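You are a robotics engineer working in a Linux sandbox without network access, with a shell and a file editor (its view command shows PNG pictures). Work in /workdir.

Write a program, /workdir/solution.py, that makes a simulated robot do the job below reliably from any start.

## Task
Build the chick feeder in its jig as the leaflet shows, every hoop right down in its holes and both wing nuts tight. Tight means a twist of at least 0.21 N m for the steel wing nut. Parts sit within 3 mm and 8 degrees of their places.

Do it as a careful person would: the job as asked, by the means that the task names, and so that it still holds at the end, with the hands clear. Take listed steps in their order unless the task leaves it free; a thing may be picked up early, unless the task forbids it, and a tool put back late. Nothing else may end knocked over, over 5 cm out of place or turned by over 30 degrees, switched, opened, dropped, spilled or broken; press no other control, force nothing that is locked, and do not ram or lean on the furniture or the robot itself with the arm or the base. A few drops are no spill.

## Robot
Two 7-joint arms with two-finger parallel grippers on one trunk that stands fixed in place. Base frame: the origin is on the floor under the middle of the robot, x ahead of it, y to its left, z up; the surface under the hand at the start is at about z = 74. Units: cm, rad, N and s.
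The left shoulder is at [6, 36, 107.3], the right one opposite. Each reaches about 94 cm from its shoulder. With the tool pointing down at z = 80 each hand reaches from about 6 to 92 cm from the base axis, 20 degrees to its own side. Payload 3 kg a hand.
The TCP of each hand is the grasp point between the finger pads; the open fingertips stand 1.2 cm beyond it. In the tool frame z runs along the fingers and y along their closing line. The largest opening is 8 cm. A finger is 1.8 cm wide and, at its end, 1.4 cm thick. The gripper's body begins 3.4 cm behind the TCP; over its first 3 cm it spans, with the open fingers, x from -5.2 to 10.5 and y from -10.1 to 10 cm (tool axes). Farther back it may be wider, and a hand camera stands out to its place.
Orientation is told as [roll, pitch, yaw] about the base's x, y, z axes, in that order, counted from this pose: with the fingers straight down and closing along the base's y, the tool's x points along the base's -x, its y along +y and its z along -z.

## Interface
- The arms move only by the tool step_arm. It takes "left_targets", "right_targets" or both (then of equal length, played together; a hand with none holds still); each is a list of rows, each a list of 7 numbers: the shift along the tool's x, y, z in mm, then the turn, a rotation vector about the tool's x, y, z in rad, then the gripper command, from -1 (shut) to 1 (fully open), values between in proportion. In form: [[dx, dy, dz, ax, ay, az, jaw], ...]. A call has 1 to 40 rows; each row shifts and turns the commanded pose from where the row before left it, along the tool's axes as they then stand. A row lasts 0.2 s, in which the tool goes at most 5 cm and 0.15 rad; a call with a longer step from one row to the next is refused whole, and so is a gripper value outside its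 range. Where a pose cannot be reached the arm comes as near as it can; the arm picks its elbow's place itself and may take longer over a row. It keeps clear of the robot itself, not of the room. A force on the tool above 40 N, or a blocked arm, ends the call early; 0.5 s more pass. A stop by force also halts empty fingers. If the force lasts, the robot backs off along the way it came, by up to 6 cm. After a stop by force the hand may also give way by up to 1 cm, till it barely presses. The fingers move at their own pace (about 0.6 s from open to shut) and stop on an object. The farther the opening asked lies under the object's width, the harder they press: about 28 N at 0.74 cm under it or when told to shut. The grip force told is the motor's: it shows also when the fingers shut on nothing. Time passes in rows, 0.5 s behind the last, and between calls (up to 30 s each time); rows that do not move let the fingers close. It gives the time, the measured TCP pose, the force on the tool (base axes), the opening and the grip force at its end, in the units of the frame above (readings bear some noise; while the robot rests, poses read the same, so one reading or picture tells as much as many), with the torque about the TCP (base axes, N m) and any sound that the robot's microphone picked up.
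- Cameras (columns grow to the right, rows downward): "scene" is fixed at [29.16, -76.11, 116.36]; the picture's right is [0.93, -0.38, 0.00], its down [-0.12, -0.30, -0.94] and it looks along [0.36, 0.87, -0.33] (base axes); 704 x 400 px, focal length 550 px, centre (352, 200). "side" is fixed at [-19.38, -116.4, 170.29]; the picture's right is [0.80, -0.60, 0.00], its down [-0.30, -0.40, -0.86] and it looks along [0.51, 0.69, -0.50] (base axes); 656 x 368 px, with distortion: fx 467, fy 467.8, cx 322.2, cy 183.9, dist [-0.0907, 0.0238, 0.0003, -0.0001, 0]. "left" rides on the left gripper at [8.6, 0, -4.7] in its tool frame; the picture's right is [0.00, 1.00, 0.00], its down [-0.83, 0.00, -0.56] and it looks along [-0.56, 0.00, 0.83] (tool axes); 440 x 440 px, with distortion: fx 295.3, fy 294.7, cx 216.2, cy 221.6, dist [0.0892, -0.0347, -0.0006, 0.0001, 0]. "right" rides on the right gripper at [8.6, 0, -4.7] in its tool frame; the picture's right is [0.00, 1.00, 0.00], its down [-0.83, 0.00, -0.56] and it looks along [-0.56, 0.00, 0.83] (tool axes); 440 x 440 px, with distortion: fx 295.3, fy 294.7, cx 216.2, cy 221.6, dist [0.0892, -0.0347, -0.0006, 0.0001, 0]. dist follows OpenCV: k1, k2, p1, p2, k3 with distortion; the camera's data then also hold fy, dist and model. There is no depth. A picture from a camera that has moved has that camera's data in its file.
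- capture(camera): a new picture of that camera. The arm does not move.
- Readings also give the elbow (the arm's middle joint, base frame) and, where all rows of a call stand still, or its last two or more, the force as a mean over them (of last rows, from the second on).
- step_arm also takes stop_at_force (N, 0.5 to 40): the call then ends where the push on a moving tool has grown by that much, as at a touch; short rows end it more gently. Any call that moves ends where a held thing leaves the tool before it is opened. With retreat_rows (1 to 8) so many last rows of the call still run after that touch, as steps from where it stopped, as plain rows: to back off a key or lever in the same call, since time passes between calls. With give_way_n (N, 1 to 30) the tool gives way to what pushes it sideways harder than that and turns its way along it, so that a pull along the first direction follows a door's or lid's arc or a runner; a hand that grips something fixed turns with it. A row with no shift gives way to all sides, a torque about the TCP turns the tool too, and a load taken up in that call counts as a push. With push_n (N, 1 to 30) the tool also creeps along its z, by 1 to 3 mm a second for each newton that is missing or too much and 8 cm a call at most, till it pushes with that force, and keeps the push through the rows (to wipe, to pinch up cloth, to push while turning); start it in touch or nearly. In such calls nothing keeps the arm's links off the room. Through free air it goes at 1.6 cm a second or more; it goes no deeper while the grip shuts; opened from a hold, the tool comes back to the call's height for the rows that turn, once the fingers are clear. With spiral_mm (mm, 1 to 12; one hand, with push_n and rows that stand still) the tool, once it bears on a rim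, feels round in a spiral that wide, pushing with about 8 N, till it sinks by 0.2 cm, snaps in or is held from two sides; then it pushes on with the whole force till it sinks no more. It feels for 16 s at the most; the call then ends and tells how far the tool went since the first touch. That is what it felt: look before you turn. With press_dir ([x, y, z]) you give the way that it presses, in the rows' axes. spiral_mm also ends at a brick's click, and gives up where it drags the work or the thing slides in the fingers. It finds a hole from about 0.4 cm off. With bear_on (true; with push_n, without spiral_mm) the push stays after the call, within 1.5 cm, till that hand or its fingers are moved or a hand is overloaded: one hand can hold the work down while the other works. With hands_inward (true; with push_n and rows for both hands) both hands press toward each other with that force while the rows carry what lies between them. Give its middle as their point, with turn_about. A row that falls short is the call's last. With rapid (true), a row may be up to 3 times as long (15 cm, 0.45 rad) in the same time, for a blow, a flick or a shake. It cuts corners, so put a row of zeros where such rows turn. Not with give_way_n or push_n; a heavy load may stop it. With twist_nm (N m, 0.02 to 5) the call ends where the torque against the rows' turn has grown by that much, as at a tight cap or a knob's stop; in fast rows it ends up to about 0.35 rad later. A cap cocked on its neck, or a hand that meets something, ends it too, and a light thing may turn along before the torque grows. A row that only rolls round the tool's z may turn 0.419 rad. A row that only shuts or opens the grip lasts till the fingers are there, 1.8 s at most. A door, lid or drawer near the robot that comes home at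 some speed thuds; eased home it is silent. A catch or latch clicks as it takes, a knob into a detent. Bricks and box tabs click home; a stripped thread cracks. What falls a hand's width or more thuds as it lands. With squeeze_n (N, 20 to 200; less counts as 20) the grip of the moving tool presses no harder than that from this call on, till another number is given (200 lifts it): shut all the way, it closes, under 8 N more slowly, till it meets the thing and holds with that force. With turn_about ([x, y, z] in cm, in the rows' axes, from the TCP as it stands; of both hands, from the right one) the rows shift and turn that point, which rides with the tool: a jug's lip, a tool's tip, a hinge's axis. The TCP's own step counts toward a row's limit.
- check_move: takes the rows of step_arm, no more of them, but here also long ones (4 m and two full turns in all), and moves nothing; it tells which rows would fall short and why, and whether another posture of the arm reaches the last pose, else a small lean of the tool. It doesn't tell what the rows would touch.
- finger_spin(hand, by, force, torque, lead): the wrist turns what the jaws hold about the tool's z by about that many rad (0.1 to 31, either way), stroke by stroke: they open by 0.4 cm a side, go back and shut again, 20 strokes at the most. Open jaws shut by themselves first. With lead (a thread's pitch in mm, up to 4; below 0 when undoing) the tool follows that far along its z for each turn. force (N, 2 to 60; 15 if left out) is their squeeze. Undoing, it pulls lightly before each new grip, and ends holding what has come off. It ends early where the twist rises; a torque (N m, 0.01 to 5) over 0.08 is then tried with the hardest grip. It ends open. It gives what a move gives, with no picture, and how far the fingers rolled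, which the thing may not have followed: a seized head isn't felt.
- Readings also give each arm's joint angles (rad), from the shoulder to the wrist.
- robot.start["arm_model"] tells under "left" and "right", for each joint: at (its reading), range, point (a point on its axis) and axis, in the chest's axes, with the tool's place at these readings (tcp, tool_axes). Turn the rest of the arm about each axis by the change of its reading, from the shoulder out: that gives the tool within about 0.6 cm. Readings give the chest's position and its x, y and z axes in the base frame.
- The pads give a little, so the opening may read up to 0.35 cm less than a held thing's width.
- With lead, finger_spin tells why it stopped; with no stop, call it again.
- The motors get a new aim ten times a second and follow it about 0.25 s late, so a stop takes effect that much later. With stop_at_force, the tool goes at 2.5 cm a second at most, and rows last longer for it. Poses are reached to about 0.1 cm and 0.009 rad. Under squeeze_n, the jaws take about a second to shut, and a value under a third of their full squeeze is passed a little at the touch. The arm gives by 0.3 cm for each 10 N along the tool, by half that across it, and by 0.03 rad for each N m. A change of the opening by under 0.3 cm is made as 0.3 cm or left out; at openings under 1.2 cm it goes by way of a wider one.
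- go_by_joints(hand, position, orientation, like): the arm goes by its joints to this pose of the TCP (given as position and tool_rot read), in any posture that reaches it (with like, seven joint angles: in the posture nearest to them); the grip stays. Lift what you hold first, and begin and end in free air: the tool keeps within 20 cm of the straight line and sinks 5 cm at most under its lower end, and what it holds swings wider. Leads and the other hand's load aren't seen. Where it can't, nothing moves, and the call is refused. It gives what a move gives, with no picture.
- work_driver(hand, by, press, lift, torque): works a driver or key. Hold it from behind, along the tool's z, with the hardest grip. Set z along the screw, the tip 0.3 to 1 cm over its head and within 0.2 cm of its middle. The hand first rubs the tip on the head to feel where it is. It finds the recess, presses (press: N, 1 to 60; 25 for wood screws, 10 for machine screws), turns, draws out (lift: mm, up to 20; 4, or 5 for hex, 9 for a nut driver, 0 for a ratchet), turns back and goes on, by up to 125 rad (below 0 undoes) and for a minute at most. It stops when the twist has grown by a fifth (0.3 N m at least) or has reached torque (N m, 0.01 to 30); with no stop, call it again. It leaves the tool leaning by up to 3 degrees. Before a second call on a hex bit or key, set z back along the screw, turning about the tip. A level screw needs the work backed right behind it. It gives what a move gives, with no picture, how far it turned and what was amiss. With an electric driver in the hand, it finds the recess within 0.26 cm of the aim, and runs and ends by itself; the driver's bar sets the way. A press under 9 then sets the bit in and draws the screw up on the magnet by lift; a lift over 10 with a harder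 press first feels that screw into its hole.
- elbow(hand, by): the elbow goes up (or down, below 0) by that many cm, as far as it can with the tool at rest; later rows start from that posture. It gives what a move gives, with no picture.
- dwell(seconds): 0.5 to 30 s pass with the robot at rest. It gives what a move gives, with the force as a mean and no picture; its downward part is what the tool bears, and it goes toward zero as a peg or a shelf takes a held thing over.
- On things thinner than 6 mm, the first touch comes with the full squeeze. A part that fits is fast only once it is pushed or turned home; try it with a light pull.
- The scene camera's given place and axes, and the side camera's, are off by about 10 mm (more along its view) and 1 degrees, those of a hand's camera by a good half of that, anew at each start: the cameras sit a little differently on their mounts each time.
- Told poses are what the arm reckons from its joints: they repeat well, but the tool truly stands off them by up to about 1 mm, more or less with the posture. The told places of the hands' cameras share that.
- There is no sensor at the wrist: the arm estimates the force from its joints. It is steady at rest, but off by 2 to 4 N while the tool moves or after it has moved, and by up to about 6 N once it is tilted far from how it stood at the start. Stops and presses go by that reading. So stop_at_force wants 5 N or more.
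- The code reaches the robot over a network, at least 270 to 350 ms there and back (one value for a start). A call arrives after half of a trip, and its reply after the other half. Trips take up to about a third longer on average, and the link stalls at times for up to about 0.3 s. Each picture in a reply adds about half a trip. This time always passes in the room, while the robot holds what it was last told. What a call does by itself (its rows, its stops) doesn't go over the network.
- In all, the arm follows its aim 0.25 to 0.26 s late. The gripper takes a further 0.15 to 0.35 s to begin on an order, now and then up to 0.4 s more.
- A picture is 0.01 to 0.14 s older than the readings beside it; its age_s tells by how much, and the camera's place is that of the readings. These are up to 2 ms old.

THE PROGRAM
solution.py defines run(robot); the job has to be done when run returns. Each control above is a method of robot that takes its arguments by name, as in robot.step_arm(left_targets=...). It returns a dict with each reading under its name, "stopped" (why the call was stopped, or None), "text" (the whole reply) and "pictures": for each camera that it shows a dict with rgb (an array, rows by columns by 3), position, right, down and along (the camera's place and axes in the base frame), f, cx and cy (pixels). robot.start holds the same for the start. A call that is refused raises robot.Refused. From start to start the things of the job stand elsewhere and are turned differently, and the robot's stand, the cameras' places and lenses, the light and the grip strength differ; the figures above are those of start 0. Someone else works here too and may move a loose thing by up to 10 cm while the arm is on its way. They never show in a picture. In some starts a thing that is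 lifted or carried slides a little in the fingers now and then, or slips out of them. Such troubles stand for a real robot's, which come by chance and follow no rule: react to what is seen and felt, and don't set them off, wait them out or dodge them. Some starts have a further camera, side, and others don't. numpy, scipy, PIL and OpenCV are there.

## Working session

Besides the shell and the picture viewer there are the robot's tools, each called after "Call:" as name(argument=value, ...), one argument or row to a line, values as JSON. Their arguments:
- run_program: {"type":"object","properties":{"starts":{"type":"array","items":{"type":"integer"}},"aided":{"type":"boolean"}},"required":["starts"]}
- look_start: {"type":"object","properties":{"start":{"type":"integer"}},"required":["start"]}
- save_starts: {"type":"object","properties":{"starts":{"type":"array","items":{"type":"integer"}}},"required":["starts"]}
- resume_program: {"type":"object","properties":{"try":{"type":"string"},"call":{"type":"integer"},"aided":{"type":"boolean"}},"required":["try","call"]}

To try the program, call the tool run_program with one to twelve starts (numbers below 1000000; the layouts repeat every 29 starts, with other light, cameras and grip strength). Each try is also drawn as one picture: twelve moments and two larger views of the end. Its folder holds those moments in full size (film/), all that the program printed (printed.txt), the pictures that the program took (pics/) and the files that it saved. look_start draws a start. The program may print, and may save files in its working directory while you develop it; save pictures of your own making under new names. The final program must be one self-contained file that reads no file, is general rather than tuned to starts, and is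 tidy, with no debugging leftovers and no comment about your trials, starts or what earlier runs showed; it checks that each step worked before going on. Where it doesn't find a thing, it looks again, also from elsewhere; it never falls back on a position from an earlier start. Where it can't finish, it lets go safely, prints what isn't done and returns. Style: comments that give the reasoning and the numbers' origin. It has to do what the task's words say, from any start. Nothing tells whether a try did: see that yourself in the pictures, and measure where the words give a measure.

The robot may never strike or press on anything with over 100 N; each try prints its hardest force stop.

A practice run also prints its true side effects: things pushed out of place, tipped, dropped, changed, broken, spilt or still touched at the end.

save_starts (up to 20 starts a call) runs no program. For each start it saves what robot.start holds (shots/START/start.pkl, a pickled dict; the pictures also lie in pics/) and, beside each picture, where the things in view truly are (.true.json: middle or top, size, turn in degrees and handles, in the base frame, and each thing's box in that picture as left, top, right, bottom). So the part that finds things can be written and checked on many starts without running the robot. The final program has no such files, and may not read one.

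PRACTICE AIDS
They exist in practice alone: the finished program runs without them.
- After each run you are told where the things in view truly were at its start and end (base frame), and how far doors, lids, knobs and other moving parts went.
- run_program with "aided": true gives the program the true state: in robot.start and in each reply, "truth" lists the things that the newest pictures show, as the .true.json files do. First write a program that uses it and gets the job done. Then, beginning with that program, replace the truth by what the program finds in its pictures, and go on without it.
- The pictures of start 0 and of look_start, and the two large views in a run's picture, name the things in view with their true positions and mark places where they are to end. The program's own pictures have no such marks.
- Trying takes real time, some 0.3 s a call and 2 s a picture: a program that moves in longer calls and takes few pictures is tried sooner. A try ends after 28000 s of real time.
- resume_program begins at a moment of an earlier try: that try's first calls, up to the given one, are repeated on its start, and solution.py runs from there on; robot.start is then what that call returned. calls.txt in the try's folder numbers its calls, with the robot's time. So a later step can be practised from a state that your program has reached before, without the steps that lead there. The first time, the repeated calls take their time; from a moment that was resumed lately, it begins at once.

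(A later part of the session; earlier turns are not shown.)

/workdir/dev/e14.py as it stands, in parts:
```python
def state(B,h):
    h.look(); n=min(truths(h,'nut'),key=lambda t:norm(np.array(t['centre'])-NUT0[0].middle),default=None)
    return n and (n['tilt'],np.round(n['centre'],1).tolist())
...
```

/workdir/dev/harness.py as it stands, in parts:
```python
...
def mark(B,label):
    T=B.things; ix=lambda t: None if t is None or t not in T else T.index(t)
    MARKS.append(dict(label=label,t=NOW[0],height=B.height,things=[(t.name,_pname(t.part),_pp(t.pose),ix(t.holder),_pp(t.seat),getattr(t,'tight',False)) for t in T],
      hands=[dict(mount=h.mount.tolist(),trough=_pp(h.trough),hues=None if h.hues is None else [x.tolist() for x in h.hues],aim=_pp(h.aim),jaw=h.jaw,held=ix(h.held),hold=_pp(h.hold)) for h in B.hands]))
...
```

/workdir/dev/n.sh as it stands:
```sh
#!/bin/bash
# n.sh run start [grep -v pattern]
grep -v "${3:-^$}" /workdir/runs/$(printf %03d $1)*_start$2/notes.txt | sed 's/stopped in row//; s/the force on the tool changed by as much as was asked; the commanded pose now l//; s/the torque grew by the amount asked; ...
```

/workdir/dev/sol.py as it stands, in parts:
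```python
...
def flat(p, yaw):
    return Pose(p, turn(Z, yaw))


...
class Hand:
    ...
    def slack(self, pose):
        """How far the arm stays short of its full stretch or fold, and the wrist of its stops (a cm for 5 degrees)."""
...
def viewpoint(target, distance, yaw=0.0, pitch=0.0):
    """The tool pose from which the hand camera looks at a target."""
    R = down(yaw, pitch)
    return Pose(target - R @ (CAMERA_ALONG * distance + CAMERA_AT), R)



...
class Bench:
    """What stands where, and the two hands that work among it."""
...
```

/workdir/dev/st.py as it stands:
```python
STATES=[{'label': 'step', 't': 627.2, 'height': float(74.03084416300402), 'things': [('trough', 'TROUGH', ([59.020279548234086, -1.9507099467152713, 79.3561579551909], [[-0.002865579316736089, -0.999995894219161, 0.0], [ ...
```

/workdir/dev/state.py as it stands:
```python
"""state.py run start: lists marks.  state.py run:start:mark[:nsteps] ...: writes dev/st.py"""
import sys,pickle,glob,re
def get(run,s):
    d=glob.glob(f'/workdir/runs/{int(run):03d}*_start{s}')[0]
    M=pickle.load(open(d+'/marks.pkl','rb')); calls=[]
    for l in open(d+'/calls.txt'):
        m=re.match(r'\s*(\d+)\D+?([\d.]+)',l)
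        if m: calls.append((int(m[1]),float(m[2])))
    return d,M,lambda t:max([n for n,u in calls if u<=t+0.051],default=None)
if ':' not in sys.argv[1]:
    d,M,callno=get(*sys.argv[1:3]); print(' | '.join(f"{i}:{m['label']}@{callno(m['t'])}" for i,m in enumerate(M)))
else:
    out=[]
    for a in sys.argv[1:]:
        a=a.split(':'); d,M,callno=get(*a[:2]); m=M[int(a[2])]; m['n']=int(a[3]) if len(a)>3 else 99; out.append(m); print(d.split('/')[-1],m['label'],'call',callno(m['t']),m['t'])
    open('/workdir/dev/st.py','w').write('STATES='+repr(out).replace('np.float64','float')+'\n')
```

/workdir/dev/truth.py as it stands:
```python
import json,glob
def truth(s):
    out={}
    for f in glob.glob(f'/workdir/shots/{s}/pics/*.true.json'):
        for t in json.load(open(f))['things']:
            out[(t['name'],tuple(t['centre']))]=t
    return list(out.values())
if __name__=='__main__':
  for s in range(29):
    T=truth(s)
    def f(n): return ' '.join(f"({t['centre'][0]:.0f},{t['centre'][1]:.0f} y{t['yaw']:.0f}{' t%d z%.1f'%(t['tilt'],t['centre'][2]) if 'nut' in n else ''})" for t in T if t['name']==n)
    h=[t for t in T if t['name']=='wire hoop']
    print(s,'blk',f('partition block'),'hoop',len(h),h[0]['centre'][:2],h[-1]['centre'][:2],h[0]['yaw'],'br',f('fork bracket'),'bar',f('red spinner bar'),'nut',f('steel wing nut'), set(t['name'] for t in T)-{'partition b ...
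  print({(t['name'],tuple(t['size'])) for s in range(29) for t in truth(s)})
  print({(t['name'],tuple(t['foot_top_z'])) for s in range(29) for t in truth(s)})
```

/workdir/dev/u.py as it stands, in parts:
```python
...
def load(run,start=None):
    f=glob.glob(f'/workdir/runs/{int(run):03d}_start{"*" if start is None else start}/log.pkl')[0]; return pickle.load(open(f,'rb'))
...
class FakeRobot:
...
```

Call:
run_program(
  starts=[0,1,2,3,4,6,8,9,10,12,13,15],
  aided=true,
)

```text
start 0: the program ran to its end; ended at 254 s after 147 calls; force stops 0; side effects: none; picture: runs/035_start0/film.png
truly, at the start (base frame, cm): trough partition middle [52.9, 24.0, 77.2], turned -100.0 degrees; trough partition middle [52.2, 20.1, 77.2], turned -100.0 degrees; wire hoop middle [82.2, 28.4, 77.5], turned -91.0 degrees; wire hoop middle [82.1, 25.1, 77.5], turned -91.0 degrees; wire hoop middle [82.0, 21.9, 77.5], turned -91.0 degrees; wire hoop middle [82.0, 18.7, 77.5], turned -91.0 degrees; wire hoop middle [81.9, 15.5, 77.5], turned -91.0 degrees; wire hoop middle [81.8, 12.4, 77.5], turned -91.0 degrees; wire hoop middle [81.8, 9.1, 77.5], turned -91.0 degrees; wire hoop middle [81.7, 6.0, 77.5], turned -91.0 degrees; fork bracket middle [48.6, -26.8, 80.2], turned 18.0 degrees; fork bracket middle [61.9, -33.5, 80.2], turned -109.0 degrees; red spinner bar middle [82.6, -13.4, 74.8], turned -93.0 degrees; steel wing nut middle [72.2, -2.3, 75.0], turned -84.0 degrees; steel wing nut middle [71.8, -13.7, 74.7], turned 79.0 degrees; partition block middle [52.6, 22.1, 75.0], turned -100.0 degrees
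truly, at the end (base frame, cm): trough partition middle [63.7, 3.8, 80.2], turned -86.0 degrees; trough partition middle [52.3, 20.0, 77.2], turned -100.0 degrees; wire hoop middle [82.2, 28.4, 77.5], turned -91.0 degrees; wire hoop middle [82.1, 25.1, 77.5], turned -91.0 degrees; wire hoop middle [82.0, 21.9, 77.5], turned -91.0 degrees; wire hoop middle [82.0, 18.7, 77.5], turned -91.0 degrees; wire hoop middle [81.9, 15.5, 77.5], turned -91.0 degrees; wire hoop middle [81.8, 12.4, 77.5], turned -91.0 degrees; wire hoop middle [81.8, 9.1, 77.5], turned -91.0 degrees; wire hoop middle [81.7, 6.0, 77.5], turned -91.0 degrees; fork bracket middle [48.6, -26.8, 80.2], turned 18.0 degrees; fork bracket middle [62.5, -20.7, 78.9], turned -93.0 degrees; red spinner bar middle [82.6, -13.4, 74.8], turned -93.0 degrees; steel wing nut middle [72.2, -2.3, 75.0], turned -84.0 degrees; steel wing nut middle [71.8, -13.7, 74.7], turned 79.0 degrees; feeder trough middle [64.0, -2.0, 77.3], turned -90.0 degrees
part 10/14 [-0.  6.  7.] -> [-0.4  5.6  6.3] -85.0 48
part 1/16 [-10.  18.  10.] -> [-11.8  21.9   3.2] -100.0 0
the bracket is not where it was
brac 6/13 [  0. -18.   6.] -> [ -1.6 -18.8   4.9] -93.0 90

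start 1: the program ran to its end; ended at 294 s after 164 calls; force stops 0; side effects: none; picture: runs/035_start1/film.png
truly, at the start (base frame, cm): trough partition middle [51.3, 15.6, 77.2], turned -100.0 degrees; trough partition middle [50.6, 11.7, 77.2], turned -100.0 degrees; wire hoop middle [75.8, 7.0, 77.5], turned -89.0 degrees; wire hoop middle [75.8, 3.7, 77.5], turned -89.0 degrees; wire hoop middle [75.9, 0.5, 77.5], turned -89.0 degrees; wire hoop middle [76.0, -2.7, 77.5], turned -89.0 degrees; wire hoop middle [76.1, -5.9, 77.5], turned -89.0 degrees; wire hoop middle [76.2, -9.0, 77.5], turned -89.0 degrees; wire hoop middle [76.2, -12.3, 77.5], turned -89.0 degrees; wire hoop middle [76.3, -15.4, 77.5], turned -89.0 degrees; fork bracket middle [51.3, -38.7, 80.2], turned -86.0 degrees; fork bracket middle [62.4, -48.1, 80.2], turned -7.0 degrees; red spinner bar middle [84.1, -35.3, 74.8], turned 14.0 degrees; steel wing nut middle [67.3, -11.5, 74.7], turned 170.0 degrees; steel wing nut middle [71.4, -22.2, 74.7], turned 14.0 degrees; partition block middle [50.9, 13.7, 75.0], turned -100.0 degrees
truly, at the end (base frame, cm): trough partition middle [59.0, -2.9, 75.8], turned -94.0 degrees; trough partition middle [49.0, 7.8, 75.1], turned 81.0 degrees; wire hoop middle [75.8, 7.0, 77.5], turned -89.0 degrees; wire hoop middle [75.8, 3.7, 77.5], turned -89.0 degrees; wire hoop middle [75.9, 0.5, 77.5], turned -89.0 degrees; wire hoop middle [76.0, -2.7, 77.5], turned -89.0 degrees; wire hoop middle [76.1, -5.9, 77.5], turned -89.0 degrees; wire hoop middle [76.2, -9.0, 77.5], turned -89.0 degrees; wire hoop middle [76.2, -12.3, 77.5], turned -89.0 degrees; wire hoop middle [76.3, -15.4, 77.5], turned -89.0 degrees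; fork bracket middle [59.2, -18.1, 80.6], turned 90.0 degrees; fork bracket middle [62.5, -40.6, 80.2], turned 6.0 degrees; red spinner bar middle [84.1, -35.3, 74.8], turned 14.0 degrees; steel wing nut middle [67.3, -11.5, 74.7], turned 170.0 degrees; steel wing nut middle [71.4, -22.2, 74.7], turned 14.0 degrees; feeder trough middle [59.0, -12.0, 77.3], turned -90.0 degrees
part 7/14 [-0.  6. 10.] -> [0.1 9.  1.8] -20.0 90
part 1/16 [-7. 20. 10.] -> [-9.9 19.7  1.1] 81.0 115
brac 3/21 [  4. -24.   4.] -> [  3.6 -28.7   6.2] 6.0 0
brac 9/14 [  0. -17.   1.] -> [ 0.3 -6.2  6.6] 90.0 109

start 2: the program ran to its end; ended at 297 s after 166 calls; force stops 0; side effects: none; picture: runs/035_start2/film.png
truly, at the start (base frame, cm): trough partition middle [58.3, 29.9, 77.2], turned -89.0 degrees; trough partition middle [58.3, 25.9, 77.2], turned -89.0 degrees; wire hoop middle [73.5, 24.0, 77.5], turned -95.0 degrees; wire hoop middle [73.3, 20.7, 77.5], turned -95.0 degrees; wire hoop middle [73.0, 17.5, 77.5], turned -95.0 degrees; wire hoop middle [72.7, 14.3, 77.5], turned -95.0 degrees; wire hoop middle [72.5, 11.1, 77.5], turned -95.0 degrees; wire hoop middle [72.2, 8.1, 77.5], turned -95.0 degrees; wire hoop middle [72.0, 4.8, 77.5], turned -95.0 degrees; wire hoop middle [71.7, 1.7, 77.5], turned -95.0 degrees; fork bracket middle [38.2, -25.6, 80.2], turned 153.0 degrees; fork bracket middle [44.3, -12.5, 80.2], turned 135.0 degrees; red spinner bar middle [77.6, -15.9, 74.8], turned 89.0 degrees; steel wing nut middle [68.3, -7.5, 74.7], turned -33.0 degrees; steel wing nut middle [71.9, -15.5, 75.0], turned -129.0 degrees; feeder trough middle [59.0, -2.0, 77.3], turned -90.0 degrees
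truly, at the end (base frame, cm): trough partition middle [58.2, 30.5, 78.0], turned -90.0 degrees; trough partition middle [58.7, 22.2, 75.2], turned 90.0 degrees; wire hoop middle [73.5, 24.0, 77.5], turned -95.0 degrees; wire hoop middle [73.3, 20.7, 77.5], turned -95.0 degrees; wire hoop middle [73.0, 17.5, 77.5], turned -95.0 degrees; wire hoop middle [72.7, 14.3, 77.5], turned -95.0 degrees; wire hoop middle [72.5, 11.1, 77.5], turned -95.0 degrees; wire hoop middle [72.2, 8.1, 77.5], turned -95.0 degrees; wire hoop middle [72.0, 4.8, 77.5], turned -95.0 degrees; wire hoop middle [71.7, 1.7, 77.5], turned -95.0 degrees; fork bracket middle [38.0, -25.2, 80.2], turned 156.0 degrees; fork bracket middle [56.1, 9.0, 85.6], turned 99.0 degrees; red spinner bar middle [77.6, -15.9, 74.8], turned 89.0 degrees; steel wing nut middle [68.3, -7.5, 74.7], turned -33.0 degrees; steel wing nut middle [71.9, -15.5, 75.0], turned -129.0 degrees; feeder trough middle [59.0, -2.0, 77.3], turned -90.0 degrees
part 2/15 [-1. 24. 10.] -> [-0.9 32.5  4. ] -89.0 14
part 0/17 [-1. 28. 10.] -> [-0.3 24.2  1.2] 90.0 117
brac 8/16 [-0. 17.  4.] -> [-2.9 11.  11.6] 99.0 0
brac 2/23 [-20. -22.   4.] -> [-21.  -23.2   6.2] 156.0 0

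start 3: the program crashed; ended at 284 s after 154 calls; force stops 0; side effects: none; picture: runs/035_start3/film.png
truly, at the start (base frame, cm): trough partition middle [64.1, 24.0, 77.2], turned -113.0 degrees; trough partition middle [62.5, 20.3, 77.2], turned -113.0 degrees; wire hoop middle [80.1, 24.4, 77.5], turned -100.0 degrees; wire hoop middle [79.5, 21.1, 77.5], turned -100.0 degrees; wire hoop middle [79.0, 18.0, 77.5], turned -100.0 degrees; wire hoop middle [78.4, 14.8, 77.5], turned -100.0 degrees; wire hoop middle [77.8, 11.7, 77.5], turned -100.0 degrees; wire hoop middle [77.3, 8.6, 77.5], turned -100.0 degrees; wire hoop middle [76.7, 5.4, 77.5], turned -100.0 degrees; wire hoop middle [76.1, 2.3, 77.5], turned -100.0 degrees; fork bracket middle [74.8, -9.2, 80.2], turned -75.0 degrees; fork bracket middle [46.8, -8.6, 80.2], turned -168.0 degrees; red spinner bar middle [64.8, -33.0, 74.8], turned -4.0 degrees; steel wing nut middle [71.9, -19.2, 74.7], turned 57.0 degrees; steel wing nut middle [81.8, -26.7, 74.7], turned -88.0 degrees; feeder trough middle [64.0, -7.0, 77.3], turned -90.0 degrees
truly, at the end (base frame, cm): trough partition middle [64.0, -9.6, 75.8], turned -82.0 degrees; trough partition middle [64.0, -4.6, 75.8], turned -83.0 degrees; wire hoop middle [80.1, 24.4, 77.5], turned -100.0 degrees; wire hoop middle [79.5, 21.1, 77.5], turned -100.0 degrees; wire hoop middle [79.0, 18.0, 77.5], turned -100.0 degrees; wire hoop middle [78.4, 14.8, 77.5], turned -100.0 degrees; wire hoop middle [77.8, 11.7, 77.5], turned -100.0 degrees; wire hoop middle [77.3, 8.6, 77.5], turned -100.0 degrees; wire hoop middle [76.7, 5.4, 77.5], turned -100.0 degrees; wire hoop middle [76.1, 2.3, 77.5], turned -100.0 degrees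; fork bracket middle [75.0, -9.1, 80.2], turned -75.0 degrees; fork bracket middle [55.3, -5.0, 80.0], turned 168.0 degrees; red spinner bar middle [64.8, -33.0, 74.8], turned -4.0 degrees; steel wing nut middle [71.9, -19.2, 74.7], turned 57.0 degrees; steel wing nut middle [81.8, -26.7, 74.7], turned -88.0 degrees; feeder trough middle [64.0, -7.0, 77.3], turned -90.0 degrees
part 8/14 [-0.  6.  7.] -> [0.  1.7 1.8] -18.0 90
part 12/19 [ 0. -6. 10.] -> [ 0.  -2.6  1.8] 90.0 90
brac 6/21 [-11.   8.   4.] -> [-8.7  2.   6. ] 168.0 55
brac 0/13 [11. -3.  4.] -> [11.  -2.1  6.2] -75.0 0
Traceback (most recent call last):
  File "solution.py", line 2020, in run
    try: main(robot)
         ~~~~^^^^^^^
  File "solution.py", line 2089, in main
    for h in B.hands: overview(B,h,[(x,y*h.sign,p) for x,y,p in ((48, 8, 22), (48, 33, 22), (74, 30, 26), (74, 6, 28), (76, 4, 4))])
                      ~~~~~~~~^^^^^^^^^^^^^^^^^^^^^^^^^^^^^^^^^^^^^^^^^^^^^^^^^^^^^^^^^^^^^^^^^^^^^^^^^^^^^^^^^^^^^^^^^^^^^^^^^^^^^^
  File "solution.py", line 1055, in overview
    bench.travel(hand, pose)
    ~~~~~~~~~~~~^^^^^^^^^^^^
  File "solution.py", line 861, in travel
    raise Trouble(f"the {hand.side} arm is stuck: {stopped}")
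<run_path>.Trouble: the left arm is stuck: out of reach

start 4: the program ran to its end; ended at 325 s after 169 calls; force stops 0; side effects: none; picture: runs/035_start4/film.png
truly, at the start (base frame, cm): trough partition middle [47.6, 34.4, 77.2], turned -69.0 degrees; trough partition middle [49.0, 30.7, 77.2], turned -69.0 degrees; wire hoop middle [72.4, 32.6, 77.5], turned -93.0 degrees; wire hoop middle [72.3, 29.3, 77.5], turned -93.0 degrees; wire hoop middle [72.1, 26.1, 77.5], turned -93.0 degrees; wire hoop middle [71.9, 23.0, 77.5], turned -93.0 degrees; wire hoop middle [71.8, 19.8, 77.5], turned -93.0 degrees; wire hoop middle [71.6, 16.7, 77.5], turned -93.0 degrees; wire hoop middle [71.5, 13.4, 77.5], turned -93.0 degrees; wire hoop middle [71.3, 10.3, 77.5], turned -93.0 degrees; fork bracket middle [72.8, -12.4, 80.2], turned 64.0 degrees; fork bracket middle [50.5, -33.0, 80.2], turned 159.0 degrees; red spinner bar middle [78.6, -15.5, 74.8], turned -89.0 degrees; steel wing nut middle [71.0, 2.3, 74.7], turned 131.0 degrees; steel wing nut middle [70.5, -21.7, 74.7], turned 61.0 degrees; partition block middle [48.3, 32.6, 75.0], turned -69.0 degrees
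truly, at the end (base frame, cm): trough partition middle [59.5, 9.0, 79.5], turned -98.0 degrees; trough partition middle [59.1, -0.4, 79.5], turned 40.0 degrees; wire hoop middle [72.4, 32.7, 77.5], turned -93.0 degrees; wire hoop middle [72.3, 29.3, 77.5], turned -93.0 degrees; wire hoop middle [72.1, 26.1, 77.5], turned -93.0 degrees; wire hoop middle [71.9, 23.0, 77.5], turned -93.0 degrees; wire hoop middle [71.8, 19.8, 77.5], turned -93.0 degrees; wire hoop middle [71.6, 16.7, 77.5], turned -93.0 degrees; wire hoop middle [71.5, 13.4, 77.5], turned -93.0 degrees; wire hoop middle [71.3, 10.7, 77.4], turned -93.0 degrees; fork bracket middle [69.3, -1.2, 77.6], turned -159.0 degrees; fork bracket middle [58.4, -20.0, 78.6], turned -93.0 degrees; red spinner bar middle [78.6, -15.5, 74.8], turned -89.0 degrees; steel wing nut middle [71.5, 2.1, 74.7], turned 130.0 degrees; steel wing nut middle [70.5, -21.7, 74.7], turned 61.0 degrees; feeder trough middle [59.0, 3.0, 77.3], turned -90.0 degrees
part 13/17 [-0.  6.  7.] -> [0.4 5.6 6.2] -102.0 48
part 13/17 [ 0. -6.  7.] -> [ 0.2 -5.6  6.2] -90.0 45
brac 9/19 [ 2. 14.  8.] -> [10.3 -4.3  3.6] -159.0 90
brac 16/22 [ -0. -17.   1.] -> [ -0.6 -23.1   4.6] -93.0 74

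start 6: the program ran to its end; ended at 307 s after 169 calls; force stops 0; side effects: none; picture: runs/035_start6/film.png
truly, at the start (base frame, cm): trough partition middle [54.1, 24.3, 77.2], turned -82.0 degrees; trough partition middle [54.7, 20.4, 77.2], turned -82.0 degrees; wire hoop middle [70.7, 19.4, 77.5], turned -78.0 degrees; wire hoop middle [71.4, 16.1, 77.5], turned -78.0 degrees; wire hoop middle [72.0, 13.0, 77.5], turned -78.0 degrees; wire hoop middle [72.7, 9.9, 77.5], turned -78.0 degrees; wire hoop middle [73.3, 6.7, 77.5], turned -78.0 degrees; wire hoop middle [74.0, 3.7, 77.5], turned -78.0 degrees; wire hoop middle [74.6, 0.5, 77.5], turned -78.0 degrees; wire hoop middle [75.3, -2.6, 77.5], turned -78.0 degrees; fork bracket middle [69.7, -38.3, 80.2], turned 76.0 degrees; fork bracket middle [50.1, -39.2, 80.2], turned 22.0 degrees; red spinner bar middle [79.9, -29.4, 74.8], turned -91.0 degrees; steel wing nut middle [69.7, -15.0, 75.0], turned -74.0 degrees; steel wing nut middle [72.7, -23.8, 74.7], turned -96.0 degrees; partition block middle [54.4, 22.3, 75.0], turned -82.0 degrees
truly, at the end (base frame, cm): trough partition middle [59.0, -6.4, 78.1], turned -90.0 degrees; trough partition middle [58.7, -17.4, 80.2], turned -90.0 degrees; wire hoop middle [70.7, 19.4, 77.5], turned -78.0 degrees; wire hoop middle [71.4, 16.1, 77.5], turned -78.0 degrees; wire hoop middle [72.0, 13.0, 77.5], turned -78.0 degrees; wire hoop middle [72.7, 9.9, 77.5], turned -78.0 degrees; wire hoop middle [73.3, 6.7, 77.5], turned -78.0 degrees; wire hoop middle [74.0, 3.7, 77.5], turned -78.0 degrees; wire hoop middle [74.6, 0.5, 77.5], turned -78.0 degrees; wire hoop middle [75.3, -2.6, 77.5], turned -78.0 degrees; fork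 bracket middle [58.9, -5.0, 83.1], turned 90.0 degrees; fork bracket middle [45.8, -24.0, 77.0], turned -4.0 degrees; red spinner bar middle [79.9, -29.4, 74.8], turned -91.0 degrees; steel wing nut middle [69.7, -15.0, 75.0], turned -74.0 degrees; steel wing nut middle [72.7, -23.8, 74.7], turned -96.0 degrees; feeder trough middle [59.0, -12.0, 77.3], turned -90.0 degrees
part 12/17 [-0.  6.  7.] -> [0.1 5.6 4.1] -90.0 1
part 14/18 [ 0. -6.  7.] -> [-0.2 -5.4  6.2] -90.0 48
brac 11/19 [ 0. 17.  4.] -> [-0.   7.   9.1] 90.0 57
brac 14/23 [ -0. -18.   4.] -> [-13.1 -12.    3. ] -4.0 90

start 8: the program ran to its end; ended at 294 s after 169 calls; force stops 0; side effects: none; picture: runs/035_start8/film.png
truly, at the start (base frame, cm): trough partition middle [53.3, 16.1, 77.2], turned -128.0 degrees; trough partition middle [50.8, 12.9, 77.2], turned -128.0 degrees; wire hoop middle [78.7, 29.3, 77.5], turned -91.0 degrees; wire hoop middle [78.6, 26.0, 77.5], turned -91.0 degrees; wire hoop middle [78.6, 22.8, 77.5], turned -91.0 degrees; wire hoop middle [78.5, 19.6, 77.5], turned -91.0 degrees; wire hoop middle [78.5, 16.4, 77.5], turned -91.0 degrees; wire hoop middle [78.4, 13.3, 77.5], turned -91.0 degrees; wire hoop middle [78.3, 10.0, 77.5], turned -91.0 degrees; wire hoop middle [78.3, 6.9, 77.5], turned -91.0 degrees; fork bracket middle [76.8, -16.3, 80.2], turned 107.0 degrees; fork bracket middle [50.8, -11.7, 80.2], turned -136.0 degrees; red spinner bar middle [80.1, -36.7, 74.8], turned -174.0 degrees; steel wing nut middle [72.8, 0.0, 74.7], turned -117.0 degrees; steel wing nut middle [78.1, -27.4, 74.7], turned 47.0 degrees; partition block middle [52.1, 14.5, 75.0], turned -128.0 degrees
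truly, at the end (base frame, cm): trough partition middle [53.2, 16.0, 77.2], turned -128.0 degrees; trough partition middle [54.9, 10.2, 77.4], turned -121.0 degrees; wire hoop middle [78.7, 29.3, 77.5], turned -91.0 degrees; wire hoop middle [78.6, 26.0, 77.5], turned -91.0 degrees; wire hoop middle [78.6, 22.8, 77.5], turned -91.0 degrees; wire hoop middle [78.5, 19.6, 77.5], turned -91.0 degrees; wire hoop middle [78.5, 16.4, 77.5], turned -91.0 degrees; wire hoop middle [78.4, 13.3, 77.5], turned -91.0 degrees; wire hoop middle [78.3, 10.0, 77.5], turned -91.0 degrees; wire hoop middle [78.3, 6.9, 77.5], turned -91.0 degrees; fork bracket middle [61.0, 20.7, 78.5], turned 90.0 degrees; fork bracket middle [45.3, -5.8, 76.0], turned -138.0 degrees; red spinner bar middle [80.1, -36.7, 74.8], turned -174.0 degrees; steel wing nut middle [72.8, 0.0, 74.7], turned -117.0 degrees; steel wing nut middle [78.1, -27.4, 74.7], turned 47.0 degrees; feeder trough middle [64.0, -2.0, 77.3], turned -90.0 degrees
part 3/13 [-5.  9. 10.] -> [-9.1 12.2  3.4] -120.0 41
part 2/27 [-10.  17.  10.] -> [-10.8  18.    3.2] -128.0 2
brac 11/17 [ 0. 17.  1.] -> [-3.  22.7  4.5] 90.0 77
brac 0/14 [-14. -11.   4.] -> [-18.7  -3.8   2. ] -138.0 90

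start 9: the program ran to its end; ended at 253 s after 143 calls; force stops 0; side effects: none; picture: runs/035_start9/film.png
truly, at the start (base frame, cm): trough partition middle [57.1, 26.2, 77.2], turned -83.0 degrees; trough partition middle [57.5, 22.2, 77.2], turned -83.0 degrees; wire hoop middle [76.6, 20.3, 77.5], turned -101.0 degrees; wire hoop middle [76.0, 17.0, 77.5], turned -101.0 degrees; wire hoop middle [75.4, 13.9, 77.5], turned -101.0 degrees; wire hoop middle [74.8, 10.7, 77.5], turned -101.0 degrees; wire hoop middle [74.2, 7.6, 77.5], turned -101.0 degrees; wire hoop middle [73.6, 4.5, 77.5], turned -101.0 degrees; wire hoop middle [73.0, 1.3, 77.5], turned -101.0 degrees; wire hoop middle [72.5, -1.8, 77.5], turned -101.0 degrees; fork bracket middle [53.2, -39.6, 80.2], turned -31.0 degrees; fork bracket middle [71.7, -36.8, 80.2], turned -152.0 degrees; red spinner bar middle [44.7, -1.4, 74.8], turned 74.0 degrees; steel wing nut middle [72.0, -15.8, 74.7], turned 60.0 degrees; steel wing nut middle [72.5, -26.9, 74.7], turned -145.0 degrees; partition block middle [57.3, 24.2, 75.0], turned -83.0 degrees
truly, at the end (base frame, cm): trough partition middle [57.0, 26.2, 77.2], turned -83.0 degrees; trough partition middle [57.5, 22.2, 77.2], turned -83.0 degrees; wire hoop middle [76.6, 20.3, 77.5], turned -101.0 degrees; wire hoop middle [76.0, 17.0, 77.5], turned -101.0 degrees; wire hoop middle [75.4, 13.9, 77.5], turned -101.0 degrees; wire hoop middle [74.8, 10.7, 77.5], turned -101.0 degrees; wire hoop middle [74.2, 7.6, 77.5], turned -101.0 degrees; wire hoop middle [73.6, 4.5, 77.5], turned -101.0 degrees; wire hoop middle [73.0, 1.3, 77.5], turned -101.0 degrees; wire hoop middle [72.5, -1.8, 77.5], turned -101.0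 degrees; fork bracket middle [53.5, -39.8, 80.2], turned -31.0 degrees; fork bracket middle [76.5, -16.0, 76.0], turned -77.0 degrees; red spinner bar middle [44.7, -1.4, 74.8], turned 74.0 degrees; steel wing nut middle [72.9, -16.5, 74.7], turned 107.0 degrees; steel wing nut middle [72.5, -26.9, 74.7], turned -145.0 degrees; feeder trough middle [59.0, -7.0, 77.3], turned -90.0 degrees
part 1/16 [-2. 33. 10.] -> [-2.  33.2  3.2] -83.0 0
brac 9/23 [ 3. -1.  4.] -> [17.5 -9.   2. ] -77.0 90
brac 1/16 [ -4. -31.   4.] -> [ -5.5 -32.8   6.2] -31.0 0

start 10: the program ran to its end; ended at 293 s after 165 calls; force stops 0; side effects: none; picture: runs/035_start10/film.png
truly, at the start (base frame, cm): trough partition middle [61.5, 39.0, 77.2], turned -110.0 degrees; trough partition middle [60.1, 35.2, 77.2], turned -110.0 degrees; wire hoop middle [73.3, 24.4, 77.5], turned -84.0 degrees; wire hoop middle [73.6, 21.1, 77.5], turned -84.0 degrees; wire hoop middle [74.0, 18.0, 77.5], turned -84.0 degrees; wire hoop middle [74.3, 14.8, 77.5], turned -84.0 degrees; wire hoop middle [74.7, 11.6, 77.5], turned -84.0 degrees; wire hoop middle [75.0, 8.5, 77.5], turned -84.0 degrees; wire hoop middle [75.3, 5.2, 77.5], turned -84.0 degrees; wire hoop middle [75.7, 2.2, 77.5], turned -84.0 degrees; fork bracket middle [61.7, -26.3, 80.2], turned 116.0 degrees; fork bracket middle [73.2, -21.8, 80.2], turned -22.0 degrees; red spinner bar middle [40.4, -7.3, 74.8], turned 88.0 degrees; steel wing nut middle [77.8, -5.5, 74.7], turned 26.0 degrees; steel wing nut middle [75.8, -13.7, 74.7], turned -70.0 degrees; partition block middle [60.8, 37.1, 75.0], turned -110.0 degrees
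truly, at the end (base frame, cm): trough partition middle [60.3, 17.3, 76.8], turned -90.0 degrees; trough partition middle [58.9, 11.2, 75.8], turned -173.0 degrees; wire hoop middle [73.3, 24.4, 77.5], turned -84.0 degrees; wire hoop middle [73.6, 21.1, 77.5], turned -84.0 degrees; wire hoop middle [74.0, 18.0, 77.5], turned -84.0 degrees; wire hoop middle [74.3, 14.8, 77.5], turned -84.0 degrees; wire hoop middle [74.7, 11.6, 77.5], turned -84.0 degrees; wire hoop middle [75.0, 8.5, 77.5], turned -84.0 degrees; wire hoop middle [75.3, 5.2, 77.5], turned -84.0 degrees; wire hoop middle [75.7, 2.2, 77.5], turned -84.0 degrees; fork bracket middle [54.1, -23.9, 76.0], turned 60.0 degrees; fork bracket middle [63.4, -22.9, 76.0], turned -111.0 degrees; red spinner bar middle [40.4, -7.3, 74.8], turned 88.0 degrees; steel wing nut middle [77.8, -5.5, 74.7], turned 26.0 degrees; steel wing nut middle [75.8, -13.7, 74.7], turned -70.0 degrees; feeder trough middle [59.0, 3.0, 77.3], turned -90.0 degrees
part 9/16 [ 0.  6. 10.] -> [-0.   8.1  1.8] 0.0 90
part 8/19 [ 1.  6. 10.] -> [ 1.4 14.2  2.8] -90.0 57
brac 6/20 [ 1. -5.  4.] -> [ -4.8 -27.    2. ] 60.0 90
brac 1/17 [ 14. -25.   4.] -> [  4.5 -26.    2. ] -111.0 90

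start 12: the program ran to its end; ended at 268 s after 147 calls; force stops 0; side effects: none; picture: runs/035_start12/film.png
truly, at the start (base frame, cm): trough partition middle [57.1, 25.6, 77.2], turned -126.0 degrees; trough partition middle [54.7, 22.4, 77.2], turned -126.0 degrees; wire hoop middle [72.1, 21.0, 77.5], turned -79.0 degrees; wire hoop middle [72.7, 17.8, 77.5], turned -79.0 degrees; wire hoop middle [73.3, 14.6, 77.5], turned -79.0 degrees; wire hoop middle [73.8, 11.5, 77.5], turned -79.0 degrees; wire hoop middle [74.4, 8.3, 77.5], turned -79.0 degrees; wire hoop middle [75.0, 5.3, 77.5], turned -79.0 degrees; wire hoop middle [75.6, 2.0, 77.5], turned -79.0 degrees; wire hoop middle [76.2, -1.0, 77.5], turned -79.0 degrees; fork bracket middle [48.7, -18.2, 80.2], turned 134.0 degrees; fork bracket middle [54.5, -35.4, 80.2], turned -39.0 degrees; red spinner bar middle [79.3, -19.3, 74.8], turned -99.0 degrees; steel wing nut middle [68.2, -19.3, 74.7], turned -102.0 degrees; steel wing nut middle [72.8, -17.5, 74.7], turned -98.0 degrees; partition block middle [55.9, 24.0, 75.0], turned -126.0 degrees
truly, at the end (base frame, cm): trough partition middle [57.2, 25.7, 77.2], turned -127.0 degrees; trough partition middle [56.1, 23.9, 77.3], turned -127.0 degrees; wire hoop middle [72.1, 21.0, 77.5], turned -79.0 degrees; wire hoop middle [72.7, 17.8, 77.5], turned -79.0 degrees; wire hoop middle [73.3, 14.6, 77.5], turned -79.0 degrees; wire hoop middle [73.8, 11.5, 77.5], turned -79.0 degrees; wire hoop middle [74.4, 8.3, 77.5], turned -79.0 degrees; wire hoop middle [75.0, 5.3, 77.5], turned -79.0 degrees; wire hoop middle [75.6, 2.0, 77.5], turned -79.0 degrees; wire hoop middle [76.2, -1.0, 77.5], turned -79.0 degrees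; fork bracket middle [53.8, 7.9, 80.2], turned -169.0 degrees; fork bracket middle [59.1, -22.3, 81.7], turned -93.0 degrees; red spinner bar middle [79.3, -19.3, 74.8], turned -99.0 degrees; steel wing nut middle [68.2, -19.3, 74.7], turned -102.0 degrees; steel wing nut middle [72.8, -17.5, 74.7], turned -98.0 degrees; feeder trough middle [59.0, -7.0, 77.3], turned -90.0 degrees
partition lost
the partition could not be reached without touching something
brac 9/15 [-0. 17.  1.] -> [-5.3 14.8  6.2] -169.0 67
brac 9/15 [ -0. -17.   1.] -> [  0.  -15.4   7.7] -93.0 0

start 13: the program ran to its end; ended at 258 s after 143 calls; force stops 0; side effects: none; picture: runs/035_start13/film.png
truly, at the start (base frame, cm): trough partition middle [48.2, 19.5, 77.2], turned -111.0 degrees; trough partition middle [46.8, 15.8, 77.2], turned -111.0 degrees; wire hoop middle [77.1, 28.4, 77.5], turned -93.0 degrees; wire hoop middle [76.9, 25.1, 77.5], turned -93.0 degrees; wire hoop middle [76.8, 21.9, 77.5], turned -93.0 degrees; wire hoop middle [76.6, 18.7, 77.5], turned -93.0 degrees; wire hoop middle [76.5, 15.5, 77.5], turned -93.0 degrees; wire hoop middle [76.3, 12.4, 77.5], turned -93.0 degrees; wire hoop middle [76.2, 9.1, 77.5], turned -93.0 degrees; wire hoop middle [76.0, 6.0, 77.5], turned -93.0 degrees; fork bracket middle [69.3, -19.7, 80.2], turned 42.0 degrees; fork bracket middle [46.5, -19.9, 80.2], turned 66.0 degrees; red spinner bar middle [77.2, -21.1, 74.8], turned -91.0 degrees; steel wing nut middle [69.8, -11.5, 74.7], turned -112.0 degrees; steel wing nut middle [61.8, -25.8, 74.7], turned 178.0 degrees; feeder trough middle [59.0, -2.0, 77.3], turned -90.0 degrees
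truly, at the end (base frame, cm): trough partition middle [48.1, 19.5, 77.2], turned -111.0 degrees; trough partition middle [46.8, 15.7, 77.2], turned -111.0 degrees; wire hoop middle [77.1, 28.4, 77.5], turned -93.0 degrees; wire hoop middle [76.9, 25.1, 77.5], turned -93.0 degrees; wire hoop middle [76.8, 21.9, 77.5], turned -93.0 degrees; wire hoop middle [76.6, 18.7, 77.5], turned -93.0 degrees; wire hoop middle [76.5, 15.5, 77.5], turned -93.0 degrees; wire hoop middle [76.3, 12.4, 77.5], turned -93.0 degrees; wire hoop middle [76.2, 9.1, 77.5], turned -93.0 degrees; wire hoop middle [76.0, 6.0, 77.5], turned -93.0 degrees; fork bracket middle [58.3, -25.3, 76.9], turned -98.0 degrees; fork bracket middle [59.1, 13.4, 81.7], turned 90.0 degrees; red spinner bar middle [77.2, -21.1, 74.8], turned -91.0 degrees; steel wing nut middle [69.8, -11.5, 74.7], turned -112.0 degrees; steel wing nut middle [61.8, -25.8, 74.7], turned 178.0 degrees; feeder trough middle [59.0, -2.0, 77.3], turned -90.0 degrees
part 2/14 [-9. 18. 10.] -> [-10.9  21.5   3.2] -111.0 0
brac 14/18 [ 0. 17.  1.] -> [ 0.1 15.4  7.7] 90.0 0
brac 4/25 [ 10. -17.   4.] -> [ -0.7 -23.3   2.9] -98.0 90

start 15: the program ran to its end; ended at 267 s after 147 calls; force stops 0; side effects: none; picture: runs/035_start15/film.png
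truly, at the start (base frame, cm): trough partition middle [48.5, 25.4, 77.2], turned -91.0 degrees; trough partition middle [48.5, 21.4, 77.2], turned -91.0 degrees; wire hoop middle [77.3, 32.9, 77.5], turned -102.0 degrees; wire hoop middle [76.6, 29.6, 77.5], turned -102.0 degrees; wire hoop middle [75.9, 26.5, 77.5], turned -102.0 degrees; wire hoop middle [75.3, 23.4, 77.5], turned -102.0 degrees; wire hoop middle [74.6, 20.2, 77.5], turned -102.0 degrees; wire hoop middle [74.0, 17.2, 77.5], turned -102.0 degrees; wire hoop middle [73.3, 14.0, 77.5], turned -102.0 degrees; wire hoop middle [72.6, 10.9, 77.5], turned -102.0 degrees; fork bracket middle [46.0, -32.8, 80.2], turned -93.0 degrees; fork bracket middle [57.8, -29.6, 80.2], turned -163.0 degrees; red spinner bar middle [79.1, -10.2, 74.8], turned -97.0 degrees; steel wing nut middle [69.0, 2.9, 74.7], turned -76.0 degrees; steel wing nut middle [70.4, -12.6, 74.7], turned 11.0 degrees; partition block middle [48.5, 23.4, 75.0], turned -91.0 degrees
truly, at the end (base frame, cm): trough partition middle [48.9, 23.5, 77.3], turned -91.0 degrees; trough partition middle [48.5, 21.3, 77.2], turned -91.0 degrees; wire hoop middle [77.3, 32.9, 77.5], turned -102.0 degrees; wire hoop middle [76.6, 29.6, 77.5], turned -102.0 degrees; wire hoop middle [75.9, 26.5, 77.5], turned -102.0 degrees; wire hoop middle [75.3, 23.4, 77.5], turned -102.0 degrees; wire hoop middle [74.6, 20.2, 77.5], turned -102.0 degrees; wire hoop middle [74.0, 17.2, 77.5], turned -102.0 degrees; wire hoop middle [73.3, 14.0, 77.5], turned -102.0 degrees; wire hoop middle [72.6, 10.9, 77.5], turned -102.0 degrees; fork bracket middle [48.5, -8.6, 78.1], turned 180.0 degrees; fork bracket middle [54.5, -23.7, 76.0], turned 86.0 degrees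; red spinner bar middle [79.1, -10.2, 74.8], turned -97.0 degrees; steel wing nut middle [69.0, 2.9, 74.7], turned -76.0 degrees; steel wing nut middle [70.4, -12.6, 74.7], turned 11.0 degrees; feeder trough middle [59.0, 3.0, 77.3], turned -90.0 degrees
partition lost
the partition could not be reached without touching something
brac 8/22 [-2. -3.  4.] -> [ -4.6 -26.8   2. ] 86.0 90
brac 7/14 [  0. -17.   4.] -> [-10.6 -11.7   4.1] 180.0 99
```

```bash
cd /workdir
W=420 dev/n.sh 35 3 | tail -8; tail -8 runs/035_start3/calls.txt | cut -c1-200; grep -l STUCK runs/0[23]*/notes.txt; grep -h STUCK runs/03*/notes.txt | cut -c1-330
```

```text
 257 #51 refit bracket 0.95 265 moved [ 0.01  0.02 -0.04] 0.0
 259 #51 grip 0.17
 281 #56 STUCK left out of reach at [ 45.3   12.34 103.61] for [ 46.119   8.    103.557] [-0.183 -0.072  0.654  2.189  0.195  1.312  0.384] _grasp_force: 0.0
right_joint angles: [0.705, 0.721, -0.265, 1.375, 0.002, 1.058, 1.55]
right_elbow: [27.78, -20.3, 125.82]
left joints allow a turn about the tool's z of: [1.571, 0.0]
chest position: [0.01, -0.01, 107.29]
chest axes: [[1.0, -0.0002, -0.0001], [0.0002, 1.0, 0.0], [0.0001, 0.0, 1.0]]
147 272.0 s step_arm
148 272.3 s capture
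149 277.5 s step_arm
150 277.9 s capture
151 280.6 s step_arm
152 281.8 s step_arm
153 283.2 s go_by_joints
154 284.3 s step_arm
runs/025_start11/notes.txt
runs/025_start5/notes.txt
runs/031_start112/notes.txt
runs/031_start113/notes.txt
runs/035_start3/notes.txt
  55 #14 STUCK left out of reach at [ 63.57 -10.03  94.98] for [ 40.     42.    103.983] [ 0.649  1.407  1.136  0.108 -1.223  1.936 -0.375] .0
 760 #141 STUCK right out of reach at [41.36 28.4  82.33] for [40.614 29.28  82.347] [ 0.817  0.951  0.335  1.292 -0.241  0.995  1.114] t hand out of reach, approached as far as the arm can: row 1 (row 1: the arm would meet the other arm; short by 0.1 cm and 0.087 rad)
 281 #56 STUCK left out of reach at [ 45.3   12.34 103.61] for [ 46.119   8.    103.557] [-0.183 -0.072  0.654  2.189  0.195  1.312  0.384] _grasp_force: 0.0
```

```bash
cd /workdir/dev && cat > t8.py <<'E'
from u import *
B=Bench(FakeRobot())
for tx,ty in ((59,3),(64,-7),(64,-17),(69,-2),(69,-17)):
    T=flat([tx,ty,79.35],90)
    for h in B.hands:
        print((tx,ty),h.side,[round(h.slack(viewpoint(T([a,0,0]),d,-h.sign*y,p)),1) for a,d,y,p in ((0, 24, -70, 10), (0, 21, 0, 15), (9, 22, 0, 12), (-9, 22, 0, 12),(0, 28, 25, 0), (0, 24, 80, 15), (0, 25, 140, 20))])
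for s in (112,114):
    print([(l['side'][0],round(l['q'][3],2)) for l in load(31,s) if l['tag']=='calibrate'])
E
python3 t8.py | sed 's/np.float64//g'; sed -n 28,42p ../runs/031_start112/calls.txt; W=900 ./n.sh 31 112 | head -12
```

```text
(59, 3) left [2.2, (12.8), 18.1, (9.7), (16.4), (14.1), (15.0)]
(59, 3) right [1.4, (9.7), (6.0), (16.0), (14.9), (10.5), (9.8)]
(64, -7) left [1.4, (3.4), (9.8), (-0.4), (12.9), (4.2), (8.6)]
(64, -7) right [3.3, (10.1), (7.8), (15.3), (16.7), (12.1), (14.8)]
(64, -17) left [0.2, (-2.6), (4.5), (-7.1), (4.0), (-2.4), (0.6)]
(64, -17) right [5.0, (13.6), (12.4), (17.6), (16.3), (16.5), (13.5)]
(69, -2) left [2.4, (1.7), (7.5), (-1.3), (13.1), (3.2), (8.7)]
(69, -2) right [3.0, (3.5), (1.0), (9.0), (15.1), (5.3), (11.0)]
(69, -17) left [(-1.6), (-6.5), (0.4), (-10.7), (4.3), (-6.0), (-1.2)]
(69, -17) right [5.3, (8.8), (7.9), (12.7), (16.9), (11.9), (14.1)]
[('r', (1.82)), ('r', (1.57)), ('r', (1.44)), ('r', (1.83)), ('r', (2.09)), ('r', (1.66)), ('r', (1.9)), ('l', (1.45)), ('l', (1.1)), ('l', (1.54)), ('l', (0.43)), ('l', (0.12)), ('l', (0.12)), ('l', (0.11))]
[('r', (1.95)), ('r', (1.71)), ('r', (1.66)), ('r', (1.9)), ('r', (2.2)), ('r', (1.83)), ('r', (2.07)), ('l', (0.96)), ('l', (0.49)), ('l', (1.2)), ('l', (0.42)), ('l', (1.43)), ('l', (0.53)), ('l', (0.44))]
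28 45.4 s capture
29 46.8 s step_arm
30 47.2 s capture
31 49.3 s step_arm
32 49.6 s capture
33 51.4 s step_arm
34 51.7 s capture
35 55.0 s step_arm
36 57.8 s step_arm
37 59.2 s go_by_joints
38 63.5 s step_arm
39 66.9 s step_arm
40 67.2 s capture
41 70.3 s step_arm
42 70.7 s capture
  55 #14 STUCK left out of reach at [ 63.57 -10.03  94.98] for [ 40.     42.    103.983] [ 0.649  1.407  1.136  0.108 -1.223  1.936 -0.375] .0
right_grasp_force: 28.6
right_joint angles: [-0.293, -0.609, 0.117, 2.731, 0.08, 1.021, -0.241]
right_elbow: [-4.59, -31.81, 137.9]
left joints allow a turn about the tool's z of: [3.142, -2.443]
chest position: [-0.02, -0.01, 107.3]
chest axes: [[1.0, 0.0, 0.0], [0.0, 1.0, 0.0], [0.0, 0.0, 1.0]]
 108 #26 study [0.54, 0.58, 1.03, 1.03, 1.02, 1.0, 1.02, 1.01, 0.83, 0.84]
 108 #26   right [ 75.3 -16.5  74.6] [0.03 1.   0.  ]
 108 #26 plan nut move right 1 to [40. -6. 76.] 1 pitch 6 yaw 7 -> 90
 116 #28 refit nut 0.93 117 moved [-0.05 -0.03 -0.  ] 2.8
 121 #29 refit nut 0.94 103 moved [ 0.   -0.   -0.02] 0.5
```

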